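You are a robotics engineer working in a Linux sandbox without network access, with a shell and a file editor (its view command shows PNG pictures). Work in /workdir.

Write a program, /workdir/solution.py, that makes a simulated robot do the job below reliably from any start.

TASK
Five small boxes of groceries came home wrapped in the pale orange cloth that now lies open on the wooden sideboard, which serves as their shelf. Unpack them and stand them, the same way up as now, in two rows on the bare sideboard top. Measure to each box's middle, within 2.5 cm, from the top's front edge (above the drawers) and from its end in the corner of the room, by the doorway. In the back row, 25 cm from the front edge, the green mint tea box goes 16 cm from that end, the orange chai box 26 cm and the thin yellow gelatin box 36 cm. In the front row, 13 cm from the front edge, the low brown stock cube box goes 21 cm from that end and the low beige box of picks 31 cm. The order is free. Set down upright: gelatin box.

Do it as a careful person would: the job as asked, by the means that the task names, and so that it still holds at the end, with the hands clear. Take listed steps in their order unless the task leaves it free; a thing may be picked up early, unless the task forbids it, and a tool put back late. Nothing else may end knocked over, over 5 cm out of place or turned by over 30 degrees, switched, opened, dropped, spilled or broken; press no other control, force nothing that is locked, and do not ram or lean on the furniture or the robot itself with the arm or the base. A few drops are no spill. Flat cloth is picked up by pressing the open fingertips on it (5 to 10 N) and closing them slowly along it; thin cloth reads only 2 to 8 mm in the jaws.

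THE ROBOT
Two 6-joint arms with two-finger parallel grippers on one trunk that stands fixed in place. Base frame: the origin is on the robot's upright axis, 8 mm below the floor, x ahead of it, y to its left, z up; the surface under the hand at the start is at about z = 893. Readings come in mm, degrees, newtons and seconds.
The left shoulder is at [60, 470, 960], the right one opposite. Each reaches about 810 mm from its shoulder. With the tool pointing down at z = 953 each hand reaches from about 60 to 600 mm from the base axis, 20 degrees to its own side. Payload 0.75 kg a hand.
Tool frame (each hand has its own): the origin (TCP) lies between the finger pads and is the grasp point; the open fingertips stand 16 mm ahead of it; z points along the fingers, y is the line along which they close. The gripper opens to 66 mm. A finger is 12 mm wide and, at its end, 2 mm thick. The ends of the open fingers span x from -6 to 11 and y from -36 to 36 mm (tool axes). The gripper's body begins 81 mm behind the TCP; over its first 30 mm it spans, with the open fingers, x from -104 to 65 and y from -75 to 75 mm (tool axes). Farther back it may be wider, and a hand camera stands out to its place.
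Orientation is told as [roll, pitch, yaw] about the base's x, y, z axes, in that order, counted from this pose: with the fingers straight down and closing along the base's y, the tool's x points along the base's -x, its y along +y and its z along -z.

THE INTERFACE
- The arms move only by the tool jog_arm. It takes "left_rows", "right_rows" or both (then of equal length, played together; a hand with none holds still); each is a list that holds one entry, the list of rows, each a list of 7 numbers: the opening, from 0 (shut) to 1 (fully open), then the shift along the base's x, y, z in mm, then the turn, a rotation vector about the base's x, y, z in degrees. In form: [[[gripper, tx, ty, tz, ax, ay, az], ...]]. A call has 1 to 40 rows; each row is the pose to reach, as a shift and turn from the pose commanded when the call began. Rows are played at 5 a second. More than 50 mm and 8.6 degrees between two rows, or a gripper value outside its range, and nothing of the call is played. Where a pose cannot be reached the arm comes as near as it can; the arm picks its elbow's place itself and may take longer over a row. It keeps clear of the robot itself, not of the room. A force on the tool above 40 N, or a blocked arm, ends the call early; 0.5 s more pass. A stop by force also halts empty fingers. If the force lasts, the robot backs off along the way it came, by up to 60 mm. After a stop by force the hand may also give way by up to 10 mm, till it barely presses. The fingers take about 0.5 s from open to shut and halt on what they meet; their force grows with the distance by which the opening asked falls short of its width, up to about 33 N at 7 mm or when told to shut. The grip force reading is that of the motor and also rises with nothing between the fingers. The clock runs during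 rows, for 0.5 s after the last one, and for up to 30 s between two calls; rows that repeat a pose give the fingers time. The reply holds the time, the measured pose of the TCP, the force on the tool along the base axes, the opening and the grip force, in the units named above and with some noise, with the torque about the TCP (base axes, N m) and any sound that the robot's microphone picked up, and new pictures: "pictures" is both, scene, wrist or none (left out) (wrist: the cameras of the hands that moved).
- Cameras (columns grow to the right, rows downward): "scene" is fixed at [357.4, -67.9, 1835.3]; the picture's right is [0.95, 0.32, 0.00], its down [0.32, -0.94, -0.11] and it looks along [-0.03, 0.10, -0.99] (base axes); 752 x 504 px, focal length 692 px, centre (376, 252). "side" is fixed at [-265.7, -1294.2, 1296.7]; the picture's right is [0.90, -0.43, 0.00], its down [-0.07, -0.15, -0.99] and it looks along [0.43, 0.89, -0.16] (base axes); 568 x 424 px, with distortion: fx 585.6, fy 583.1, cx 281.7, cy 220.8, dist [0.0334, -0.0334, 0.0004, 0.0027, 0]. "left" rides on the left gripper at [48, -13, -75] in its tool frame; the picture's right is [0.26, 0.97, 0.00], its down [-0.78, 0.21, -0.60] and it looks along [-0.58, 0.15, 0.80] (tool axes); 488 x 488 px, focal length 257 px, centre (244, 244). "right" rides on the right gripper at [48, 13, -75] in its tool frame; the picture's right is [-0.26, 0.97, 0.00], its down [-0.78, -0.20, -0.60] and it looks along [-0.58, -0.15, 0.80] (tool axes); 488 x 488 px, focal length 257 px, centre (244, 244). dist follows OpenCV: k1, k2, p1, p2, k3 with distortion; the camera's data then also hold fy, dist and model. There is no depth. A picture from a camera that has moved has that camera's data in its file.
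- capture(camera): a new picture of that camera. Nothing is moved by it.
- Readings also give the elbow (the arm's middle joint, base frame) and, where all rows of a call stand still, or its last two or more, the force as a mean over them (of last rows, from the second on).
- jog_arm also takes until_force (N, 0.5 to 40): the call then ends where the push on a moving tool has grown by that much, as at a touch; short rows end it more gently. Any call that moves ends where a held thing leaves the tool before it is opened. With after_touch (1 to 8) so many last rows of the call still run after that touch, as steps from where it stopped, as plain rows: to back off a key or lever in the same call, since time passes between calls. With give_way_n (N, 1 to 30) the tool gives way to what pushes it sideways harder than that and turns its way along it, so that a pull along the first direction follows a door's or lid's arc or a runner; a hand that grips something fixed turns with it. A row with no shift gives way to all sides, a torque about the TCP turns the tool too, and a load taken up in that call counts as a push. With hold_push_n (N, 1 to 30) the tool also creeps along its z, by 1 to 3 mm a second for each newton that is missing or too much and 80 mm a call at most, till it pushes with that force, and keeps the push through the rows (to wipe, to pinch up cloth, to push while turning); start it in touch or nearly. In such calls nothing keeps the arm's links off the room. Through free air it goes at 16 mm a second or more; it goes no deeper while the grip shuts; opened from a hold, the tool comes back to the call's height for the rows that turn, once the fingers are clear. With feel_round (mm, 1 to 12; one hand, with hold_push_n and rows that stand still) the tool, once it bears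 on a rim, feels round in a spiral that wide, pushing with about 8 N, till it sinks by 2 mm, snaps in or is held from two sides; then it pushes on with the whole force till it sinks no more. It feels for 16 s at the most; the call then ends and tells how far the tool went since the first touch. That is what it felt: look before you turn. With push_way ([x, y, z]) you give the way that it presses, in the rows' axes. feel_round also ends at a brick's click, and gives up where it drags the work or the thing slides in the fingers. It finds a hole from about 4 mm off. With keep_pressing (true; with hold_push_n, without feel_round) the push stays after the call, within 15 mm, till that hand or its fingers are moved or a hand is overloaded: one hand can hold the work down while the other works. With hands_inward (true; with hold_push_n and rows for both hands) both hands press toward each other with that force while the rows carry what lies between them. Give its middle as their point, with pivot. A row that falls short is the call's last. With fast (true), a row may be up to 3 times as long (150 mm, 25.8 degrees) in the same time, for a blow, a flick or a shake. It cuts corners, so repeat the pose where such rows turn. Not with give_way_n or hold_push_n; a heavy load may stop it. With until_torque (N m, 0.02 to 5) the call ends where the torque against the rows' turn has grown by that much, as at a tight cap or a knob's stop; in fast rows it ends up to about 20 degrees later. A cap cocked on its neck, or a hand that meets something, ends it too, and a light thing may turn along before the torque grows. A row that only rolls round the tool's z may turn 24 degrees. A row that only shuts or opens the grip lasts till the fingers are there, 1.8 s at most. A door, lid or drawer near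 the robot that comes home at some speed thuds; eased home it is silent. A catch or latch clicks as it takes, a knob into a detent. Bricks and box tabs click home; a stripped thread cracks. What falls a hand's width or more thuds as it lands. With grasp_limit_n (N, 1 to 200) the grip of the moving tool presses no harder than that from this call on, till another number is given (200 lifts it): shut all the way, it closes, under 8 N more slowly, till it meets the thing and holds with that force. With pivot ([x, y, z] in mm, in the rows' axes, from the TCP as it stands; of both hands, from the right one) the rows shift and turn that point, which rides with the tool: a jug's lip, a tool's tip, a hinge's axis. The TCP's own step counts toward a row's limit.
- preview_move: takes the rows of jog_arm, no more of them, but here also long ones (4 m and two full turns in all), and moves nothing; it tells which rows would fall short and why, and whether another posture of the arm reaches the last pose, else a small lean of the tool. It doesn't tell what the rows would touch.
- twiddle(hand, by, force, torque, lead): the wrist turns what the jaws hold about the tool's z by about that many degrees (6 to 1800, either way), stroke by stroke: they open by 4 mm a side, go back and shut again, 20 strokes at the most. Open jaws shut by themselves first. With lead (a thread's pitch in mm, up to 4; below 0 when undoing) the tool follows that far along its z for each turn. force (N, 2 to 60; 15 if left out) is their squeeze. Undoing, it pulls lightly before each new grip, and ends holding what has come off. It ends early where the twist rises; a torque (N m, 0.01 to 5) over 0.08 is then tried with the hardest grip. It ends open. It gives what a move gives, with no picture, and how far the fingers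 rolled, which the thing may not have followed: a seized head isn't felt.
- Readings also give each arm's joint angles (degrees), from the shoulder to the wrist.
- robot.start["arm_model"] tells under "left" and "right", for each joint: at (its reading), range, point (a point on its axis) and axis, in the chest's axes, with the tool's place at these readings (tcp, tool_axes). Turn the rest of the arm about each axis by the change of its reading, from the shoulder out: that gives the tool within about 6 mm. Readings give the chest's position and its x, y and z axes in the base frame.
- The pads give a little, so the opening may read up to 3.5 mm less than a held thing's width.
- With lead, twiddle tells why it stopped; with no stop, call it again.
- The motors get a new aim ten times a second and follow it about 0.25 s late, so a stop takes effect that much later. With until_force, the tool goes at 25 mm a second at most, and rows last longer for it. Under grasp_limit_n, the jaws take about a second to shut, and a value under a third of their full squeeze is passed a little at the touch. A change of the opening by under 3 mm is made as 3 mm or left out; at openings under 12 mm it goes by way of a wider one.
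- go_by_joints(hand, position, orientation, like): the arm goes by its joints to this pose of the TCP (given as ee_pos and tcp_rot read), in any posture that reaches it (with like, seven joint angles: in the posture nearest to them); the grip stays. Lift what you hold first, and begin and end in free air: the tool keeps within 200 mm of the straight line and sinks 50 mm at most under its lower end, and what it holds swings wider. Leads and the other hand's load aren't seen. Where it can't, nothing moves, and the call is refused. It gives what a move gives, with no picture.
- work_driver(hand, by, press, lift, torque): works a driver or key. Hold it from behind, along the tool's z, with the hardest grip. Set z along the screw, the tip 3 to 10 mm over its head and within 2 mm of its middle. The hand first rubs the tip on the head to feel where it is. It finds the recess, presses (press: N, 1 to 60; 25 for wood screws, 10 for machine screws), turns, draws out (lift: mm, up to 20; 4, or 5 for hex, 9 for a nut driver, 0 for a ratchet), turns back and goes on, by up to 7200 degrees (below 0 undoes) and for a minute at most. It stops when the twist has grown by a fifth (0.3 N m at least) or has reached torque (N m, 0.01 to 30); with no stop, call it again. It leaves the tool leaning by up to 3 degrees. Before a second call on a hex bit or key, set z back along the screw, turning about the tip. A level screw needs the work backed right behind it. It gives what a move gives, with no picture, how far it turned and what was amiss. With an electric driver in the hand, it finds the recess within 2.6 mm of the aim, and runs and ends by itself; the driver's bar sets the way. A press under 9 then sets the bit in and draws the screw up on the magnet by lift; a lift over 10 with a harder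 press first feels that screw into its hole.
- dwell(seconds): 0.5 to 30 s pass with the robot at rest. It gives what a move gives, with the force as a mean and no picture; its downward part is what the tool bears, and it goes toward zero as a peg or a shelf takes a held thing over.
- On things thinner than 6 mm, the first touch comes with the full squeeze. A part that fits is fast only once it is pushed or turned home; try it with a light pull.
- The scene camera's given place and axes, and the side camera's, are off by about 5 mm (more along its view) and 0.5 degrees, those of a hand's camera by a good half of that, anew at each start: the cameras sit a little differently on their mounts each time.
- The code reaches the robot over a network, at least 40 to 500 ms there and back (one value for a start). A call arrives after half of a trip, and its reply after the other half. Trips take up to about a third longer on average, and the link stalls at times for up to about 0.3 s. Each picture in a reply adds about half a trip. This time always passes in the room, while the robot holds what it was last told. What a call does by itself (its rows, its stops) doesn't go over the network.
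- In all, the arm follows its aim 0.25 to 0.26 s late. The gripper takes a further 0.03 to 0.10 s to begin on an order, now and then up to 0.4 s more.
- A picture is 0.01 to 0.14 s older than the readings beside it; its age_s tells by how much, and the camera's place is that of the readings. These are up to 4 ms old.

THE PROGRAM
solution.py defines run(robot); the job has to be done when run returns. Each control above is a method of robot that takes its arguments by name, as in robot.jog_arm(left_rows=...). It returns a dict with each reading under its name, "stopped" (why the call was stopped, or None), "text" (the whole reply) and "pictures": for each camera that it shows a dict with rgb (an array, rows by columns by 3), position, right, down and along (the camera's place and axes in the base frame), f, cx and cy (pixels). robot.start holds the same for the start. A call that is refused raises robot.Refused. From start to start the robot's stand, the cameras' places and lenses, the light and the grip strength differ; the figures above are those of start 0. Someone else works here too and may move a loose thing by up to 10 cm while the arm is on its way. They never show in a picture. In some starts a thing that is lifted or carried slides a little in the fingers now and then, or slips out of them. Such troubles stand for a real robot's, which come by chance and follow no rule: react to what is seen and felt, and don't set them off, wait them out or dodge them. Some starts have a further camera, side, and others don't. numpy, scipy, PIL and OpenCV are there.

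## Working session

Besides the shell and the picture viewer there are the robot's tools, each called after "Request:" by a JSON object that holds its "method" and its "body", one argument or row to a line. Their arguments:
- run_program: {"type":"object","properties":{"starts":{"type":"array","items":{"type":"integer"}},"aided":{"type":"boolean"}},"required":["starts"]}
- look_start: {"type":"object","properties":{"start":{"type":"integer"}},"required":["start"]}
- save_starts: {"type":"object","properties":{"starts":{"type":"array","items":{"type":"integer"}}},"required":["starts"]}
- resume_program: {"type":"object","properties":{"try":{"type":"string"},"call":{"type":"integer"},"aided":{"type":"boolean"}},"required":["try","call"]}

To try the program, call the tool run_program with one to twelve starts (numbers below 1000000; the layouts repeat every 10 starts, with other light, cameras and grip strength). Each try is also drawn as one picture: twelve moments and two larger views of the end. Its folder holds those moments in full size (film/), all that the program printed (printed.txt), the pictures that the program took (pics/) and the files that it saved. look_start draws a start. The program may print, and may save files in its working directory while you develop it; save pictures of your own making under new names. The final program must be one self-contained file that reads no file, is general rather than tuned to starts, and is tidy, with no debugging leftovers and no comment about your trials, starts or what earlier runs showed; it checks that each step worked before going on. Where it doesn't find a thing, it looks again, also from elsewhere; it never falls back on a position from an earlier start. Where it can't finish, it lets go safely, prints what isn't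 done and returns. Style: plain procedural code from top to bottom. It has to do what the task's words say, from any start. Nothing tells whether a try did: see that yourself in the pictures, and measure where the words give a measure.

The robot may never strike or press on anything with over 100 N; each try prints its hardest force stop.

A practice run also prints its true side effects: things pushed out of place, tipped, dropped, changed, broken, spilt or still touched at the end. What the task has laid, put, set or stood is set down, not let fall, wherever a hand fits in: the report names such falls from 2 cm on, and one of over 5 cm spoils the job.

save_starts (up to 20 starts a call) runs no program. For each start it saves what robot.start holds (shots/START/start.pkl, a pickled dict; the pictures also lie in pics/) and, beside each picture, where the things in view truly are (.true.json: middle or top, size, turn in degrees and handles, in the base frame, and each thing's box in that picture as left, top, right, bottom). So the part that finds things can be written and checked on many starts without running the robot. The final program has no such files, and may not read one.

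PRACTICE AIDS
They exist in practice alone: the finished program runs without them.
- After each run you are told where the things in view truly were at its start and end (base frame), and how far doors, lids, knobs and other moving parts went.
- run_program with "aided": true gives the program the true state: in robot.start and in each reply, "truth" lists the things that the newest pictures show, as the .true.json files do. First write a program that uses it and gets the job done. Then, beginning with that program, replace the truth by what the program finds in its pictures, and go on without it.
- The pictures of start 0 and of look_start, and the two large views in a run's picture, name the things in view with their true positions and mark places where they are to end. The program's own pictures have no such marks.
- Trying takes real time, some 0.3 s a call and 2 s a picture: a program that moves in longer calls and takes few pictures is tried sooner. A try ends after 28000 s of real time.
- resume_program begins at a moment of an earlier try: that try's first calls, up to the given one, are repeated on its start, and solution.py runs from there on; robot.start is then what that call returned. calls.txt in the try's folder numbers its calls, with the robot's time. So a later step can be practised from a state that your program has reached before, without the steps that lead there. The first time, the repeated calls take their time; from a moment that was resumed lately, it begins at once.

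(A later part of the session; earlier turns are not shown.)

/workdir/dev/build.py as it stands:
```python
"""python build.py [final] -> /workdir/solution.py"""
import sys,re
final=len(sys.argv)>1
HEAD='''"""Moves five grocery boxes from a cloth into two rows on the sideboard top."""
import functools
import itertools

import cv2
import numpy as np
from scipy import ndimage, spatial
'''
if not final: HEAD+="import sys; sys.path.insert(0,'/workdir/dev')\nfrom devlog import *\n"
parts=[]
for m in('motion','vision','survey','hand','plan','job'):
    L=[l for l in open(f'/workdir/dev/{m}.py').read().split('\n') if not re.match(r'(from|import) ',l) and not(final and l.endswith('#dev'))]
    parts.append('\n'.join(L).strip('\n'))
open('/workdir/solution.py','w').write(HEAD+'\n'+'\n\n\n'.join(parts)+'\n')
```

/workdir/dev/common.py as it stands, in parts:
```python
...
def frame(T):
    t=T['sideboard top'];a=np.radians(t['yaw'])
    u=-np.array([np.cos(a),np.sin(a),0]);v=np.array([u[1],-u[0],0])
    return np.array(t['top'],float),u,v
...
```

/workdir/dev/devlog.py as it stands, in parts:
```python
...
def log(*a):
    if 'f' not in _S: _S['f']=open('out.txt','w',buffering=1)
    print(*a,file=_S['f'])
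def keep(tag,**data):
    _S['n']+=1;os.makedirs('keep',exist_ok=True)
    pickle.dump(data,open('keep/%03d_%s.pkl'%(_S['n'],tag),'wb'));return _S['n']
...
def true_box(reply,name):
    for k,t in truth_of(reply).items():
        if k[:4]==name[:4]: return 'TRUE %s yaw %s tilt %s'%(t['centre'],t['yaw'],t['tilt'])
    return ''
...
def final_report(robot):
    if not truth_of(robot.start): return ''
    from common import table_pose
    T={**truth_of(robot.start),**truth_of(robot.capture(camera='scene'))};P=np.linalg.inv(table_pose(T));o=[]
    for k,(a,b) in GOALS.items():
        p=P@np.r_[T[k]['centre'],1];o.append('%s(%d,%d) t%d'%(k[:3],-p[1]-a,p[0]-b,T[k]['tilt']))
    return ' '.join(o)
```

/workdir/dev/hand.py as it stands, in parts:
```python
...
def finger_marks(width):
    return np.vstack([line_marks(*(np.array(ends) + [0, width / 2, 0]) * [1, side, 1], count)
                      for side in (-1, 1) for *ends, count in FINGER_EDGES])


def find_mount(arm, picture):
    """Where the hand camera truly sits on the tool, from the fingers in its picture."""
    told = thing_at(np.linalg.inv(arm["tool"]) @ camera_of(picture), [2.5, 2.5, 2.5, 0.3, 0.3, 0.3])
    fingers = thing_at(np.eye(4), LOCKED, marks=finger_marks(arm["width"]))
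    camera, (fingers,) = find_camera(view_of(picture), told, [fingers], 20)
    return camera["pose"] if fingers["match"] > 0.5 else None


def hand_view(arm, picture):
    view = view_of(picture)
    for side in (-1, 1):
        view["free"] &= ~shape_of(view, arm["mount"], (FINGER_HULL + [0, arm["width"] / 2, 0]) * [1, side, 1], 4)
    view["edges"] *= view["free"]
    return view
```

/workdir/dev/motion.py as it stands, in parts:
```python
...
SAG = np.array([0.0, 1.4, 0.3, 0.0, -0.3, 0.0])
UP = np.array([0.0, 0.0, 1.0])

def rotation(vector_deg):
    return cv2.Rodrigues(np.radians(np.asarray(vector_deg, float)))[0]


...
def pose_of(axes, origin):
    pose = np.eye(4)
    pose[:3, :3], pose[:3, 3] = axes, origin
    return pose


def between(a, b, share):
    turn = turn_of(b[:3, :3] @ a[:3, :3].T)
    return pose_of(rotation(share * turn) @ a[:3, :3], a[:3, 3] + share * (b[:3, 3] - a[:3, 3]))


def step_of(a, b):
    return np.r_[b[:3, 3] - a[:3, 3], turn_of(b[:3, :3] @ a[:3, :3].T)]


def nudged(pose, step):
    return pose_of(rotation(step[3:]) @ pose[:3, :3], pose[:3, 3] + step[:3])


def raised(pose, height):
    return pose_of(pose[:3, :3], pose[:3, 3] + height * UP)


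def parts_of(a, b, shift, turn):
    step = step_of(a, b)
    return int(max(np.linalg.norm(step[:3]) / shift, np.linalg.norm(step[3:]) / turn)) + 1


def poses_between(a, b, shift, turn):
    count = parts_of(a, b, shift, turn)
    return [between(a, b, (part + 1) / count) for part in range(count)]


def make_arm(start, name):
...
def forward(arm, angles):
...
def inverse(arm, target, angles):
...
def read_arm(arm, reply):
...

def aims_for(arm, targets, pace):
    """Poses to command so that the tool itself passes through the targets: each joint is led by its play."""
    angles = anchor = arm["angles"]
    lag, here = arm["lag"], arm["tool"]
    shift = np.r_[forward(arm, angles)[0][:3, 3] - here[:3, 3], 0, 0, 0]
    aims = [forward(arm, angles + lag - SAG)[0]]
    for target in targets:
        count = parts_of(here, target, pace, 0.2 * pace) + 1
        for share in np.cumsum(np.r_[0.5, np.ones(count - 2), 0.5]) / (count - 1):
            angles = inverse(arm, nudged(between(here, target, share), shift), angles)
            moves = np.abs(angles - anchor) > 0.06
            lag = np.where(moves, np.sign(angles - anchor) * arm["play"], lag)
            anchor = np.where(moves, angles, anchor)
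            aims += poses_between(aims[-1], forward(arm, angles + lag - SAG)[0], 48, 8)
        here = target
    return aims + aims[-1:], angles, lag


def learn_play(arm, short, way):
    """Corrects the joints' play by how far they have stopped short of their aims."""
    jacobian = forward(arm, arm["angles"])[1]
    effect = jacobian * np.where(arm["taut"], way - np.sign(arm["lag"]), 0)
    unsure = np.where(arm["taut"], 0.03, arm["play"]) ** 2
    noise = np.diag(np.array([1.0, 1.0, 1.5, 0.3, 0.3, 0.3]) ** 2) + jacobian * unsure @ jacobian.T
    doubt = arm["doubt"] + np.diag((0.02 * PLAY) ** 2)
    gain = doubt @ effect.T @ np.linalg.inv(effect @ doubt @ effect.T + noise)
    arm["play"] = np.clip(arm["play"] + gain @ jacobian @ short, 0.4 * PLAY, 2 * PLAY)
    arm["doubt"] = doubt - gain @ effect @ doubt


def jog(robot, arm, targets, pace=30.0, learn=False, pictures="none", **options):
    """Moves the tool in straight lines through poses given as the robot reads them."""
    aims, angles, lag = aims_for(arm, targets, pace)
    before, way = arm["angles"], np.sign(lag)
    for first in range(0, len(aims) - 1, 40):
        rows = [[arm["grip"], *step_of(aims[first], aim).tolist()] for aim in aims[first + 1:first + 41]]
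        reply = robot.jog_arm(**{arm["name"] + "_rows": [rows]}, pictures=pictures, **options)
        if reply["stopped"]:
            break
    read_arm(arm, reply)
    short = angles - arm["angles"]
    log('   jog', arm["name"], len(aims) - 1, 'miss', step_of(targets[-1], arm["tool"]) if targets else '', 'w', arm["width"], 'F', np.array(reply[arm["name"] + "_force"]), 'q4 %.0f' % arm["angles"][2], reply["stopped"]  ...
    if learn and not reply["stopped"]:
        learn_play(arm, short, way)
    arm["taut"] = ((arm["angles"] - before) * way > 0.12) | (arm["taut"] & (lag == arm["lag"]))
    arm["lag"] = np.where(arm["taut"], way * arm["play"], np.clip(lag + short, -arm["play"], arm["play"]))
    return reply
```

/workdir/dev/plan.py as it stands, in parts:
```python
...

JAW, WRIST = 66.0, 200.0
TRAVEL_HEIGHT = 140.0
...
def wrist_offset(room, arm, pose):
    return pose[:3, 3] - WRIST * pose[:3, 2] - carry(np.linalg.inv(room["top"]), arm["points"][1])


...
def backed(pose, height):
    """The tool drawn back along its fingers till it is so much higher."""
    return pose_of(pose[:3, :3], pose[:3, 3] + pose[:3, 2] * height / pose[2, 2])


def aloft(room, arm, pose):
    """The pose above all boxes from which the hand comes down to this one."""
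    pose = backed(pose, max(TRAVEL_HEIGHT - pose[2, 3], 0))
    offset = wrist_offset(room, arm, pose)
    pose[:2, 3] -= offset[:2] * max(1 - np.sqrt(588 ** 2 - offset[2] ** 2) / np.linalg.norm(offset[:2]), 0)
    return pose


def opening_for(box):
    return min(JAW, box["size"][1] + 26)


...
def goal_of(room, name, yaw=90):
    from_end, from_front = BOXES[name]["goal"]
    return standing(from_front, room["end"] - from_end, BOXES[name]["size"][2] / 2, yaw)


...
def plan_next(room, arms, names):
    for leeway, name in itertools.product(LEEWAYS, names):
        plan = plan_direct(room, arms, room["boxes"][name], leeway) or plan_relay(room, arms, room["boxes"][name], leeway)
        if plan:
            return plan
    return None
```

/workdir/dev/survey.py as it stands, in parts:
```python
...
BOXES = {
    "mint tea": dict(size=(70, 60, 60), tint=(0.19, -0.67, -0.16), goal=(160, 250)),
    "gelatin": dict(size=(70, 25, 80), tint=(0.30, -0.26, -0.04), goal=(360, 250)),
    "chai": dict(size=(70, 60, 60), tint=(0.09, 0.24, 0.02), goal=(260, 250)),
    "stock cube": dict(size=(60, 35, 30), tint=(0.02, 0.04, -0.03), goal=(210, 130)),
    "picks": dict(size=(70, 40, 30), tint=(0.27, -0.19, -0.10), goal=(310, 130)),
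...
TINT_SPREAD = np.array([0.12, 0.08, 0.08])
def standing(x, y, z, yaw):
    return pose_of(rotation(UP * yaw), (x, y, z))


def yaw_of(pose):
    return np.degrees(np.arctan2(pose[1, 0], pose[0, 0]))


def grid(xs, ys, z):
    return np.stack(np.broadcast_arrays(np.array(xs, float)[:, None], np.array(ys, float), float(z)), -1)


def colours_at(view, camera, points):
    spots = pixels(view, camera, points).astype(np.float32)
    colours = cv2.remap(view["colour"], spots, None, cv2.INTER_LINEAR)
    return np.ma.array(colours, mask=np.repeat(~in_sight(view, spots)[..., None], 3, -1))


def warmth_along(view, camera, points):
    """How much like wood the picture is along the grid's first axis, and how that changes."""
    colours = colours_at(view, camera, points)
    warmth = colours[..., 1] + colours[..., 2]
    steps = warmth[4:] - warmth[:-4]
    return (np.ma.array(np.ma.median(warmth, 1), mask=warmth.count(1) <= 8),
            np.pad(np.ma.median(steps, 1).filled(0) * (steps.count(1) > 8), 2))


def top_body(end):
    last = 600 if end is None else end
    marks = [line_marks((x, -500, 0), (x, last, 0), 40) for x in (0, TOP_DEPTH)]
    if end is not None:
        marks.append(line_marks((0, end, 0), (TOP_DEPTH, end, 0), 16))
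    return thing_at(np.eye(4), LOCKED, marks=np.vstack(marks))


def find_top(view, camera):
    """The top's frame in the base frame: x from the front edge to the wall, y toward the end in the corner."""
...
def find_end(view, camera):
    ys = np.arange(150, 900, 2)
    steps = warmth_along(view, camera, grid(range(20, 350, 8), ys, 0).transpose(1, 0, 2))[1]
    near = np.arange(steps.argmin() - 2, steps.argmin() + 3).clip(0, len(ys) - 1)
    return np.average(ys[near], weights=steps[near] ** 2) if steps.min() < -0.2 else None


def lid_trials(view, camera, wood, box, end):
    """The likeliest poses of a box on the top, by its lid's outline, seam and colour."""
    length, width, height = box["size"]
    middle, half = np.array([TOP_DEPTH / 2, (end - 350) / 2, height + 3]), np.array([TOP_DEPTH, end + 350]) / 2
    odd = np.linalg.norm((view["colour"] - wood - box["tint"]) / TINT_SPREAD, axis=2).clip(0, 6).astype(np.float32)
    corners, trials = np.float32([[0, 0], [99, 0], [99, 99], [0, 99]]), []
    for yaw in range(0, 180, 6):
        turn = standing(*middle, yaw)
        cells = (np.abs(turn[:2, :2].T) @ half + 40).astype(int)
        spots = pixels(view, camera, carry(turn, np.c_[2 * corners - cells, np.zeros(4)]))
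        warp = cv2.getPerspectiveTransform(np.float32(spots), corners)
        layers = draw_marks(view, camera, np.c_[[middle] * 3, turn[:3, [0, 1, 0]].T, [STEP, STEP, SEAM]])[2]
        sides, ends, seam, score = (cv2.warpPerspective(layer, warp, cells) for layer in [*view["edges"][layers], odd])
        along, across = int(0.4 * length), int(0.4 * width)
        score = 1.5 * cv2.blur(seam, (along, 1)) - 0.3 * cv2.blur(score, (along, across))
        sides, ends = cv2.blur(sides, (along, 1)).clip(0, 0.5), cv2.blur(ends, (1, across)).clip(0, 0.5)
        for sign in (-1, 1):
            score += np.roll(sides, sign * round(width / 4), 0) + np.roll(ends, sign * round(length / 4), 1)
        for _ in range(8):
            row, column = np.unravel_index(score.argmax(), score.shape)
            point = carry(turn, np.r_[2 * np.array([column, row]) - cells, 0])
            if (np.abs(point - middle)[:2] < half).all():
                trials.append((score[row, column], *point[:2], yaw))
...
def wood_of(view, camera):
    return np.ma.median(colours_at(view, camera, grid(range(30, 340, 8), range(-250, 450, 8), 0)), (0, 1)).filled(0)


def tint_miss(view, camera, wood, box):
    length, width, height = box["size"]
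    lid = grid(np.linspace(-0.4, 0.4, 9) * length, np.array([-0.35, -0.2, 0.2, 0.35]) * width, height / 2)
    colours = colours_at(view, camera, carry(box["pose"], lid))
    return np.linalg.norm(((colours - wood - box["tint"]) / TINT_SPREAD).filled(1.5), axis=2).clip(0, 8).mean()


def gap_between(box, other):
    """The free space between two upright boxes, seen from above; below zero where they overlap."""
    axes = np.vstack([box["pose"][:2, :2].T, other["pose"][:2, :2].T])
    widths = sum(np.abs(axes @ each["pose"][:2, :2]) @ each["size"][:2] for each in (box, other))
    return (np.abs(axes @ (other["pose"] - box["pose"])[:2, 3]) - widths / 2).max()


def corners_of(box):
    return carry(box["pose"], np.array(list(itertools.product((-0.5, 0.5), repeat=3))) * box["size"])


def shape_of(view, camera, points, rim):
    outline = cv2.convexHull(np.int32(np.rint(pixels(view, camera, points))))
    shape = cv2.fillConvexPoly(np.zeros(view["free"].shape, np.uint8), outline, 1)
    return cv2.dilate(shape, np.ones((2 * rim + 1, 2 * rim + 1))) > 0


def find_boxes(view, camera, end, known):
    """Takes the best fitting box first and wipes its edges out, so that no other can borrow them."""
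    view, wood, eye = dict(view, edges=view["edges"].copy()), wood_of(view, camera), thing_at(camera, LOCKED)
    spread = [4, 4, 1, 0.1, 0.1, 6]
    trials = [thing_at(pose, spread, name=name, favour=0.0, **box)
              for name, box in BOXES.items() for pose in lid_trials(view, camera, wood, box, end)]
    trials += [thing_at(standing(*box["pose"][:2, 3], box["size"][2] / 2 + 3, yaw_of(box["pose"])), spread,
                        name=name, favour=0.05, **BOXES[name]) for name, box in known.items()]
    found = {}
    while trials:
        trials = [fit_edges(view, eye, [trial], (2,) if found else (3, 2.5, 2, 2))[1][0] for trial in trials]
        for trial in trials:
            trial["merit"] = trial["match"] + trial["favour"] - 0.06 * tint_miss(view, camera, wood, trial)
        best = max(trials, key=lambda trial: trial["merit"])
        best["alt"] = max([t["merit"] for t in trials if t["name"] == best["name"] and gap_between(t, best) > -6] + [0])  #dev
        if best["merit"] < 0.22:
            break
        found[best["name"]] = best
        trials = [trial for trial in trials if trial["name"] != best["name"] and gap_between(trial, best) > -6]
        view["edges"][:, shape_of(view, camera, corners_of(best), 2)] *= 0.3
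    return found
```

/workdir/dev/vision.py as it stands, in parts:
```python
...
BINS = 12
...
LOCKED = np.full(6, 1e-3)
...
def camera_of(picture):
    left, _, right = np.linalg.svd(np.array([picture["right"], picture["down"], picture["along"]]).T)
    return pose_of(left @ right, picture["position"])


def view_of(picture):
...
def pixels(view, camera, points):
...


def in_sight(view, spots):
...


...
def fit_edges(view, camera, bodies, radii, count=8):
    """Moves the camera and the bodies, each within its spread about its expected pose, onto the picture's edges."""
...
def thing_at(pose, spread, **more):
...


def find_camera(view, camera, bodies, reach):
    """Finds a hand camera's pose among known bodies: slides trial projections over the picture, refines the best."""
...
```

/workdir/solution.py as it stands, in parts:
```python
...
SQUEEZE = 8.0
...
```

```bash
cd /workdir/dev; grep -A1 "PLAN stock\|  stock cube \[" ../runs/009_start28/out.txt | grep "stock" | sed 's/  */ /g' | tail -8; python - <<'E'
s=open('motion.py').read()
a=s.index('def aims_for');b=s.index('def learn_play')
s=s[:a]+'''def aims_for(arm, target, pace):
    """Poses to command so that the tool itself goes straight to the target: each joint is led by its play."""
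    angles = anchor = arm["angles"]
    lag, here = arm["lag"], arm["tool"]
    shift = np.r_[forward(arm, angles)[0][:3, 3] - here[:3, 3], 0, 0, 0]
    aims = [forward(arm, angles + lag - SAG)[0]]
    parts = parts_of(here, target, pace, 0.2 * pace)
    for share in np.r_[np.arange(0.5, parts), parts] / parts:
        angles = inverse(arm, nudged(between(here, target, share), shift), angles)
        moves = np.abs(angles - anchor) > 0.06
        lag = np.where(moves, np.sign(angles - anchor) * arm["play"], lag)
        anchor = np.where(moves, angles, anchor)
        aims += poses_between(aims[-1], forward(arm, angles + lag - SAG)[0], 45, 7.5)
    return aims + aims[-1:], angles, lag


'''+s[b:]
s=s.replace('def jog(robot, arm, targets, pace=30.0, learn=False, pictures="none", **options):','def jog(robot, arm, target, pace, learn=False, pictures="none"):')
s=s.replace('"""Moves the tool in straight lines through poses given as the robot reads them."""','"""Moves the tool, by pace mm a row, to a pose given as the robot reads it."""')
s=s.replace('aims_for(arm, targets, pace)','aims_for(arm, target, pace)').replace("step_of(targets[-1], arm[\"tool\"]) if targets else ''",'step_of(target, arm["tool"])')
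s=s.replace('''        rows = [[arm["grip"], *step_of(aims[first], aim).tolist()] for aim in aims[first + 1:first + 41]]
        reply = robot.jog_arm(**{arm["name"] + "_rows": [rows]}, pictures=pictures, **options)
        if reply["stopped"]:
            break
    read_arm(arm, reply)
''','''        reply = play_rows(robot, arm, [step_of(aims[first], aim) for aim in aims[first + 1:first + 41]], pictures)
        if reply["stopped"]:
            break
''')
s=s.replace('def aims_for','''def play_rows(robot, arm, steps, pictures="none"):
    rows = [[arm["grip"], *map(float, step)] for step in steps]
    reply = robot.jog_arm(**{arm["name"] + "_rows": [rows]}, grasp_limit_n=SQUEEZE, pictures=pictures)
    read_arm(arm, reply)
    return reply


def set_jaw(robot, arm, width):
    arm["grip"] = width / JAW
    play_rows(robot, arm, np.zeros((2, 6)))
    log('   jaw', width, arm["width"])  #dev


def aims_for''',1)
s=s.replace('UP = np.array','JAW, SQUEEZE = 66.0, 8.0\nUP = np.array')
open('motion.py','w').write(s)

s=open('plan.py').read()
s=s.replace('JAW, WRIST = 66.0, 200.0','WRIST = 200.0')
s=s.replace('''def aloft(room, arm, pose):
    """The pose above all boxes from which the hand comes down to this one."""
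    pose = backed(pose, max(TRAVEL_HEIGHT - pose[2, 3], 0))
    offset = wrist_offset(room, arm, pose)
    pose[:2, 3] -= offset[:2] * max(1 - np.sqrt(588 ** 2 - offset[2] ** 2) / np.linalg.norm(offset[:2]), 0)
''','''def aloft(room, arm, pose):
    """The pose above all boxes, and within reach, from which the hand comes down to this one."""
    pose = backed(pose, max(TRAVEL_HEIGHT - pose[2, 3], 0))
    offset = wrist_offset(room, arm, pose)
    pose[:2, 3] -= offset[:2] * max(1 - np.sqrt(585 ** 2 - offset[2] ** 2) / np.linalg.norm(offset[:2]), 0)
''')
open('plan.py','w').write(s)

s=open('survey.py').read()
s=s.replace('''    return (np.ma.array(np.ma.median(warmth, 1), mask=warmth.count(1) <= 8),
            np.pad(np.ma.median(steps, 1).filled(0) * (steps.count(1) > 8), 2))''','''    return (np.ma.array(np.ma.median(warmth, 1), mask=warmth.count(1) < 16),
            np.pad(np.ma.median(steps, 1).filled(0) * (steps.count(1) >= 16), 2))''')
s=s.replace('''    odd = np.linalg.norm((view["colour"] - wood - box["tint"]) / TINT_SPREAD, axis=2).clip(0, 6).astype(np.float32)''','''    alike = np.float32(6 - np.linalg.norm((view["colour"] - wood - box["tint"]) / TINT_SPREAD, axis=2)).clip(0)''')
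s=s.replace('[*view["edges"][layers], odd]','[*view["edges"][layers], alike]').replace('- 0.3 * cv2.blur(score','+ 0.3 * cv2.blur(score')
a=s.index('def find_boxes')
s=s[:a]+'''def is_vacant(room, box):
    """Whether a hand camera has seen that this box does not stand in this place."""
    return any(other["name"] == box["name"] and np.linalg.norm((other["pose"] - box["pose"])[:2, 3]) < 8
               for other in room["vacant"])


def find_boxes(room, view, camera):
    """Takes the best fitting box first and wipes its edges out, so that no other can borrow them."""
    view, wood, eye = dict(view, edges=view["edges"].copy()), wood_of(view, camera), thing_at(camera, LOCKED)
    spread = [4, 4, 1, 0.1, 0.1, 6]
    trials = [thing_at(pose, spread, name=name, favour=0.0, **box)
              for name, box in BOXES.items() for pose in lid_trials(view, camera, wood, box, room["end"] or 600)]
    trials += [thing_at(standing(*box["pose"][:2, 3], box["size"][2] / 2 + 3, yaw_of(box["pose"])), spread,
                        name=name, favour=0.06, **BOXES[name]) for name, box in room["boxes"].items()]
    found = {}
    while trials:
        trials = [fit_edges(view, eye, [trial], (2,) if found else (3, 2.5, 2, 2))[1][0] for trial in trials]
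        for trial in trials:
            trial["merit"] = (trial["match"] * min(trial["shown"] / 6, 1) - 0.06 * tint_miss(view, camera, wood, trial)
                              + trial["favour"] - 0.15 * is_vacant(room, trial))
        best = max(trials, key=lambda trial: trial["merit"])
        best["alt"] = max([t["merit"] for t in trials if t["name"] == best["name"] and gap_between(t, best) > -6] + [0])  #dev
        if best["merit"] < 0.24:
            break
        found[best["name"]] = best
        trials = [trial for trial in trials if trial["name"] != best["name"] and gap_between(trial, best) > -6]
        view["edges"][:, shape_of(view, camera, corners_of(best), 2)] *= 0.3
    return found
'''
open('survey.py','w').write(s)

s=open('hand.py').read()
a=s.index('def find_mount');b=s.index('def hand_view')
s=s[:a]+'''def find_mount(arm, picture):
    """Finds where the hand camera truly sits on the tool, from the fingers in its picture."""
    told = thing_at(np.linalg.inv(arm["tool"]) @ camera_of(picture), [2.5, 2.5, 2.5, 0.3, 0.3, 0.3])
    fingers = thing_at(np.eye(4), LOCKED, marks=finger_marks(arm["width"]))
    camera, (fingers,) = find_camera(view_of(picture), told, [fingers], 20)
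    arm["mount_seen"] = fingers["match"] > 0.7
    arm["mount"] = (camera if arm["mount_seen"] else told)["pose"]
    log('MOUNT', arm["name"], '%.2f' % fingers["match"], step_of(told["pose"], camera["pose"]))  #dev


'''+s[b:]
open('hand.py','w').write(s)
E
cat > job.py <<'E'
from plan import *


def hand_pose(room, arm):
    return nudged(np.linalg.inv(room["top"]) @ arm["tool"], arm["error"])


def move(robot, room, arm, pose, pace=30, **options):
    """Moves the hand to a true pose in the top's frame."""
    return jog(robot, arm, room["top"] @ nudged(pose, -arm["error"]), pace, **options)


def park(robot, arm):
    """Takes the hand off the sideboard and out of the scene camera's way."""
    rest = pose_of(rotation(UP * 90 * arm["side"]) @ np.diag([1, -1, -1]), (130, 230 * arm["side"], 1110))
    for pace in (35, 20, 10):
        if not jog(robot, arm, rest, pace)["stopped"]:
            break


def locate(room, arm, reply, name=None, close=False):
    """Finds from its picture where the hand truly is. False if the boxes don't stand where they were seen before."""
    picture = reply["pictures"][arm["name"]]
    if not arm["mount_seen"]:
        find_mount(arm, picture)
    view, guess = hand_view(arm, picture), hand_pose(room, arm) @ arm["mount"]
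    bodies = [thing_at(box["pose"], [2.5, 2.5, 2.5, 2, 2, 2.5] if other == name else [1.5, 1.5, 2, 0.7, 0.7, 1.5],
                       name=other, **BOXES[other]) for other, box in room["boxes"].items()]
    bodies.append(dict(top_body(room["end"]), spread=np.array([3, 3, 1, 0.1, 0.1, 0.3])))
    if close:
        camera, bodies = fit_edges(view, thing_at(guess, [3, 3, 3, 1, 1, 1]), bodies, (12, 9, 6, 4, 3, 2.5, 2), 12)
    else:
        camera, bodies = find_camera(view, thing_at(guess, [10, 10, 10, 3, 3, 3]), bodies, 50)
    error = step_of(np.linalg.inv(room["top"]) @ arm["tool"], camera["pose"] @ np.linalg.inv(arm["mount"]))
    log('  LOOK', keep('look', picture=picture, camera=camera["pose"], guess=guess, bodies=bodies, before=room["boxes"], mount=arm["mount"], width=arm["width"]), 'err', error, ' '.join('%s %.2f/%.0f' % (b.get("name", "top")[:3], b["match"], b["shown"]) for b in bodies))  #dev
    boxes = {box["name"]: box for box in bodies[:-1]}
    gone = [room["boxes"][other] for other, box in boxes.items()
            if box["match"] < 0.22 and box["shown"] > 6 and not is_vacant(room, room["boxes"][other])]
    room["vacant"] += gone
    if gone or camera["score"] < 1.5 or (np.abs(error) > [40, 40, 40, 10, 10, 10]).any():
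        return False
    if name and (boxes[name]["match"] < 0.38 or boxes[name]["shown"] < 2.5):
        return False
    arm["error"], room["boxes"] = error, boxes
    return True


def all_found(room):
    return room["end"] is not None and len(room["boxes"]) == len(BOXES)


def search_by_hand(robot, room, arm):
    """Looks down on the top with a hand camera from several places, for the top's end and for missing boxes."""
    side, ahead = arm["side"], np.diag([-1, 1, -1])
    halfway = pose_of(ahead, (20, 220 * side, 220))
    move(robot, room, arm, halfway)
    for x, y in ((150, 180), (150, 120), (190, 250), (110, 310)):
        pose = pose_of(rotation([-25 * side, 0, 0]) @ rotation(UP * 90 * side) @ ahead, (x, y * side, 220))
        if all_found(room) or (side < 0 and y > 200):
            break
        reply = move(robot, room, arm, aloft(room, arm, pose), pictures="wrist")
        located = locate(room, arm, reply)
        view, camera = hand_view(arm, reply["pictures"][arm["name"]]), hand_pose(room, arm) @ arm["mount"]
        if located and room["end"] is None:
            room["end"] = find_end(view, camera)
        if len(room["boxes"]) < len(BOXES):
            room["boxes"] = {**find_boxes(room, view, camera), **room["boxes"]}
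        log('  SEARCH', located, room["end"], list(room["boxes"]))  #dev
    move(robot, room, arm, halfway)
    park(robot, arm)


def survey(robot, room, arms):
    """Finds the boxes, and whatever else is on the top, with the scene camera; the hands look for what it misses."""
    picture = robot.capture(camera="scene")["pictures"]["scene"]
    view, camera = view_of(picture), room["scene"]
    room["end"] = room["end"] or find_end(view, camera)
    unseen = {name: box for name, box in room["boxes"].items()
              if not in_sight(view, pixels(view, camera, corners_of(box))).all() and not is_vacant(room, box)}
    room["boxes"] = {**find_boxes(room, view, camera), **unseen}
    room["rough"], room["view"] = cv2.blur(view["edges"][:BINS].max(0), (7, 7)), view
    log('SURVEY', keep('scene', picture=picture, scene=camera, end=room["end"], boxes=room["boxes"], top=room["top"]), 'end', room["end"], 'unseen', list(unseen), *['\n      %s %s %.0f m%.2f/%.2f' % (k, b["pose"][:2, 3] - [0, room["end"] or 0], yaw_of(b["pose"]), b.get("merit", 9), b.get("alt", 0)) for k, b in room["boxes"].items()])  #dev
    for arm in arms:
        if not all_found(room):
            search_by_hand(robot, room, arm)
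    for box in room["boxes"].values():
        view["free"] &= ~shape_of(view, camera, corners_of(box), 5)
    points = grid(range(25, 340, 8), range(-600, int(room["end"] or 400) - 20, 8), 0)
    warmth = colours_at(view, camera, points)[..., 1:].sum(2).filled(9)
    foreign = ndimage.binary_opening(warmth < 0.2 * wood_of(view, camera)[1:].sum())
    room["clutter"] = spatial.cKDTree(points[foreign][:, :2])


def seen_in_hand(arm, reply, box, hold):
    """The tool's pose in the frame of the box that it holds, which may have slid since."""
    view, eye, fits = hand_view(arm, reply["pictures"][arm["name"]]), thing_at(arm["mount"], LOCKED), []
    body = thing_at(np.linalg.inv(hold), [6, 1, 8, 1.5, 8, 1.5], size=box["size"])
    for sunk, swung in itertools.product((0, -5, 7, 14), (0, -10, 10)):
        pose = np.linalg.inv(nudged(hold, np.array([0, 0, sunk, 0, swung, 0])))
        fit, = fit_edges(view, eye, [dict(body, pose=pose)], (14, 10, 6, 4, 3, 2), 12)[1]
        fits.append((fit["match"] - 0.003 * (abs(sunk) + abs(swung)), np.linalg.inv(fit["pose"])))
    match, seen = max(fits, key=lambda fit: fit[0])
    log('  HELD', keep('held', picture=reply["pictures"][arm["name"]], camera=arm["mount"], bodies=[dict(body, pose=np.linalg.inv(seen))], mount=arm["mount"], width=arm["width"]), '%.2f' % match, 'slid', step_of(hold, seen))  #dev
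    return seen if match > 0.3 else hold


def holding(arm, box):
    return -7 < arm["width"] - box["size"][1] < 3.5


def reach_round(robot, room, arm, name, hold):
    """Brings the open fingers down on both sides of a box, correcting by the hand camera. True once they are there."""
    _, width, height = BOXES[name]["size"]
    slack = (opening_for(BOXES[name]) - width) / 2
    near = backed(hold, height / 2 - hold[2, 3] + 25)
    arm["grip"] = opening_for(BOXES[name]) / JAW
    reply = move(robot, room, arm, aloft(room, arm, room["boxes"][name]["pose"] @ hold), pictures="wrist")
    log('  ', true_box(reply, name))  #dev
    if not locate(room, arm, reply, name):
        return False
    for _ in range(5):
        reply = move(robot, room, arm, room["boxes"][name]["pose"] @ near, 14, learn=True, pictures="wrist")
        if not locate(room, arm, reply, name, close=True):
            return False
        miss = step_of(near, np.linalg.inv(room["boxes"][name]["pose"]) @ hand_pose(room, arm))
        log('  near miss', miss, true_box(reply, name))  #dev
        if abs(miss[1]) < 0.4 * slack:
            break
    reply = move(robot, room, arm, room["boxes"][name]["pose"] @ hold, 8, pictures="wrist")
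    if not locate(room, arm, reply, name, close=True):
        return False
    miss = step_of(hold, np.linalg.inv(room["boxes"][name]["pose"]) @ hand_pose(room, arm))
    log('  grasp miss', miss, true_box(reply, name))  #dev
    return (np.abs(miss) < [10, slack + 1, 9, 8, 10, 10]).all()


def set_down(robot, room, arm, box, hold, target):
    """Lowers the box in small steps till it sinks no further, then eases the push off again."""
    pose, level = target @ hold, np.inf
    for depth in range(1, 27, 5):
        reply = move(robot, room, arm, raised(pose, -depth), 6, pictures="wrist")
        if not holding(arm, box):
            log('  lost in set down', true_box(reply, box["name"]))  #dev
            return
        hold = seen_in_hand(arm, reply, box, hold)
        box["pose"] = hand_pose(room, arm) @ np.linalg.inv(hold)
        log('  down', depth, step_of(target, box["pose"]), true_box(reply, box["name"]))  #dev
        if level - box["pose"][2, 3] < 2.5:
            break
        level = box["pose"][2, 3]
    if not reply["stopped"]:
        held_back = hand_pose(room, arm)[2, 3] - pose[2, 3] + depth
        play_rows(robot, arm, [(0, 0, np.clip(held_back - 1, 0, 30), 0, 0, 0)])


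def transfer(robot, room, arm, name, hold, path, target):
    """Takes a box and sets it down at the target. Returns what went wrong, if anything did."""
    if not reach_round(robot, room, arm, name, hold):
        return "it was not where the fingers went for it"
    box = room["boxes"][name]
    set_jaw(robot, arm, 0)
    if not holding(arm, box):
        return "the jaws did not close on it"
    log('  closed miss', step_of(hold, np.linalg.inv(box["pose"]) @ hand_pose(room, arm)))  #dev
    origin, hold = box["pose"], np.linalg.inv(box["pose"]) @ hand_pose(room, arm)
    for leg, pose in enumerate(path):
        for pace in (14, 8, 5):
            reply = move(robot, room, arm, pose @ hold, pace, pictures="wrist")
            log('  ', true_box(reply, name))  #dev
            if not holding(arm, box):
                log(reply["text"], keep('slip', picture=reply["pictures"][arm["name"]], camera=arm["mount"], bodies=[dict(box, pose=np.linalg.inv(hold))]))  #dev
                return "it slipped out of the fingers"
            hold = seen_in_hand(arm, reply, box, hold)
            if not reply["stopped"]:
                break
        else:
            for back in path[:leg][::-1]:
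                move(robot, room, arm, back @ hold, 10)
            set_down(robot, room, arm, box, hold, origin)
            return "the arm was stopped on the way"
    set_down(robot, room, arm, box, hold, target)
    return None


def let_go(robot, room, arm, name):
    """Opens the fingers, draws them up clear of the box and looks at how it stands."""
    set_jaw(robot, arm, opening_for(BOXES[name]))
    here = hand_pose(room, arm)
    if here[2, 3] < TRAVEL_HEIGHT - 40:
        move(robot, room, arm, backed(here, 40), 10)
    reply = move(robot, room, arm, aloft(room, arm, here), pictures="wrist")
    log('  left', true_box(reply, name))  #dev
    if not locate(room, arm, reply, name, close=True):
        del room["boxes"][name]


def misplaced(room, tolerance):
    return [name for name in BOXES if name in room["boxes"]
            and np.linalg.norm((room["boxes"][name]["pose"] - goal_of(room, name))[:2, 3]) > tolerance]


def find_room(robot):
    for _ in range(3):
        picture = robot.capture(camera="scene")["pictures"]["scene"]
        top = find_top(view_of(picture), camera_of(picture))
        if top is not None:
            return dict(top=top, scene=np.linalg.inv(top) @ camera_of(picture), end=None, boxes={}, vacant=[])
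    return None


def run(robot):
    arms = [make_arm(robot.start, name) for name in ("left", "right")]
    for arm in arms:
        find_mount(arm, robot.start["pictures"][arm["name"]])
        park(robot, arm)
    room = find_room(robot)
    if room:
        survey(robot, room, arms)
    if not room or room["end"] is None:
        print("not done: the edges of the sideboard top were not found, so no box was moved")
        return
    for _ in range(24):
        plan = plan_next(room, arms, misplaced(room, 14))
        if not plan:
            break
        log('PLAN', plan["name"], plan["arm"]["name"], 'lean %.0f' % np.degrees(np.arccos(-plan["hold"][2, 2])), *[p[:3, 3] - [0, room["end"], 0] for p in plan["path"]])  #dev
        trouble = transfer(robot, room, **plan)
        if trouble:
            print(f"{plan['name']} box: {trouble}; looking again")
            log('TROUBLE', trouble)  #dev
        let_go(robot, room, plan["arm"], plan["name"])
        park(robot, plan["arm"])
        survey(robot, room, arms)
    log('FINAL', final_report(robot))  #dev
    for name in BOXES:
        if name not in room["boxes"]:
            print(f"not done: the {name} box was not found standing on the top")
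        elif name in misplaced(room, 22):
            print(f"not done: the {name} box could not be brought to its place")
E
python build.py
```

```text
 stock cube [ 227.4 -608.2] 89 m0.61/0.00 
PLAN stock cube right lean 35 [ 227.4 -608.2 70. ] [ 120. -598.7 71. ]
 stock cube [ 111.1 -594.7] 94 m0.56/0.20 
PLAN stock cube right lean 25 [ 111.1 -594.7 43. ] [ 100. -498.7 44. ]
 stock cube [ 93.5 -494.2] 93 m0.54/0.00 
PLAN stock cube left lean 0 [ 93.5 -494.2 43.1] [ 130. -210. 40.]
 stock cube [ 132.5 -209.9] 90 m0.50/0.19 
 stock cube [ 132.6 -209.9] 90 m0.50/0.28 
```

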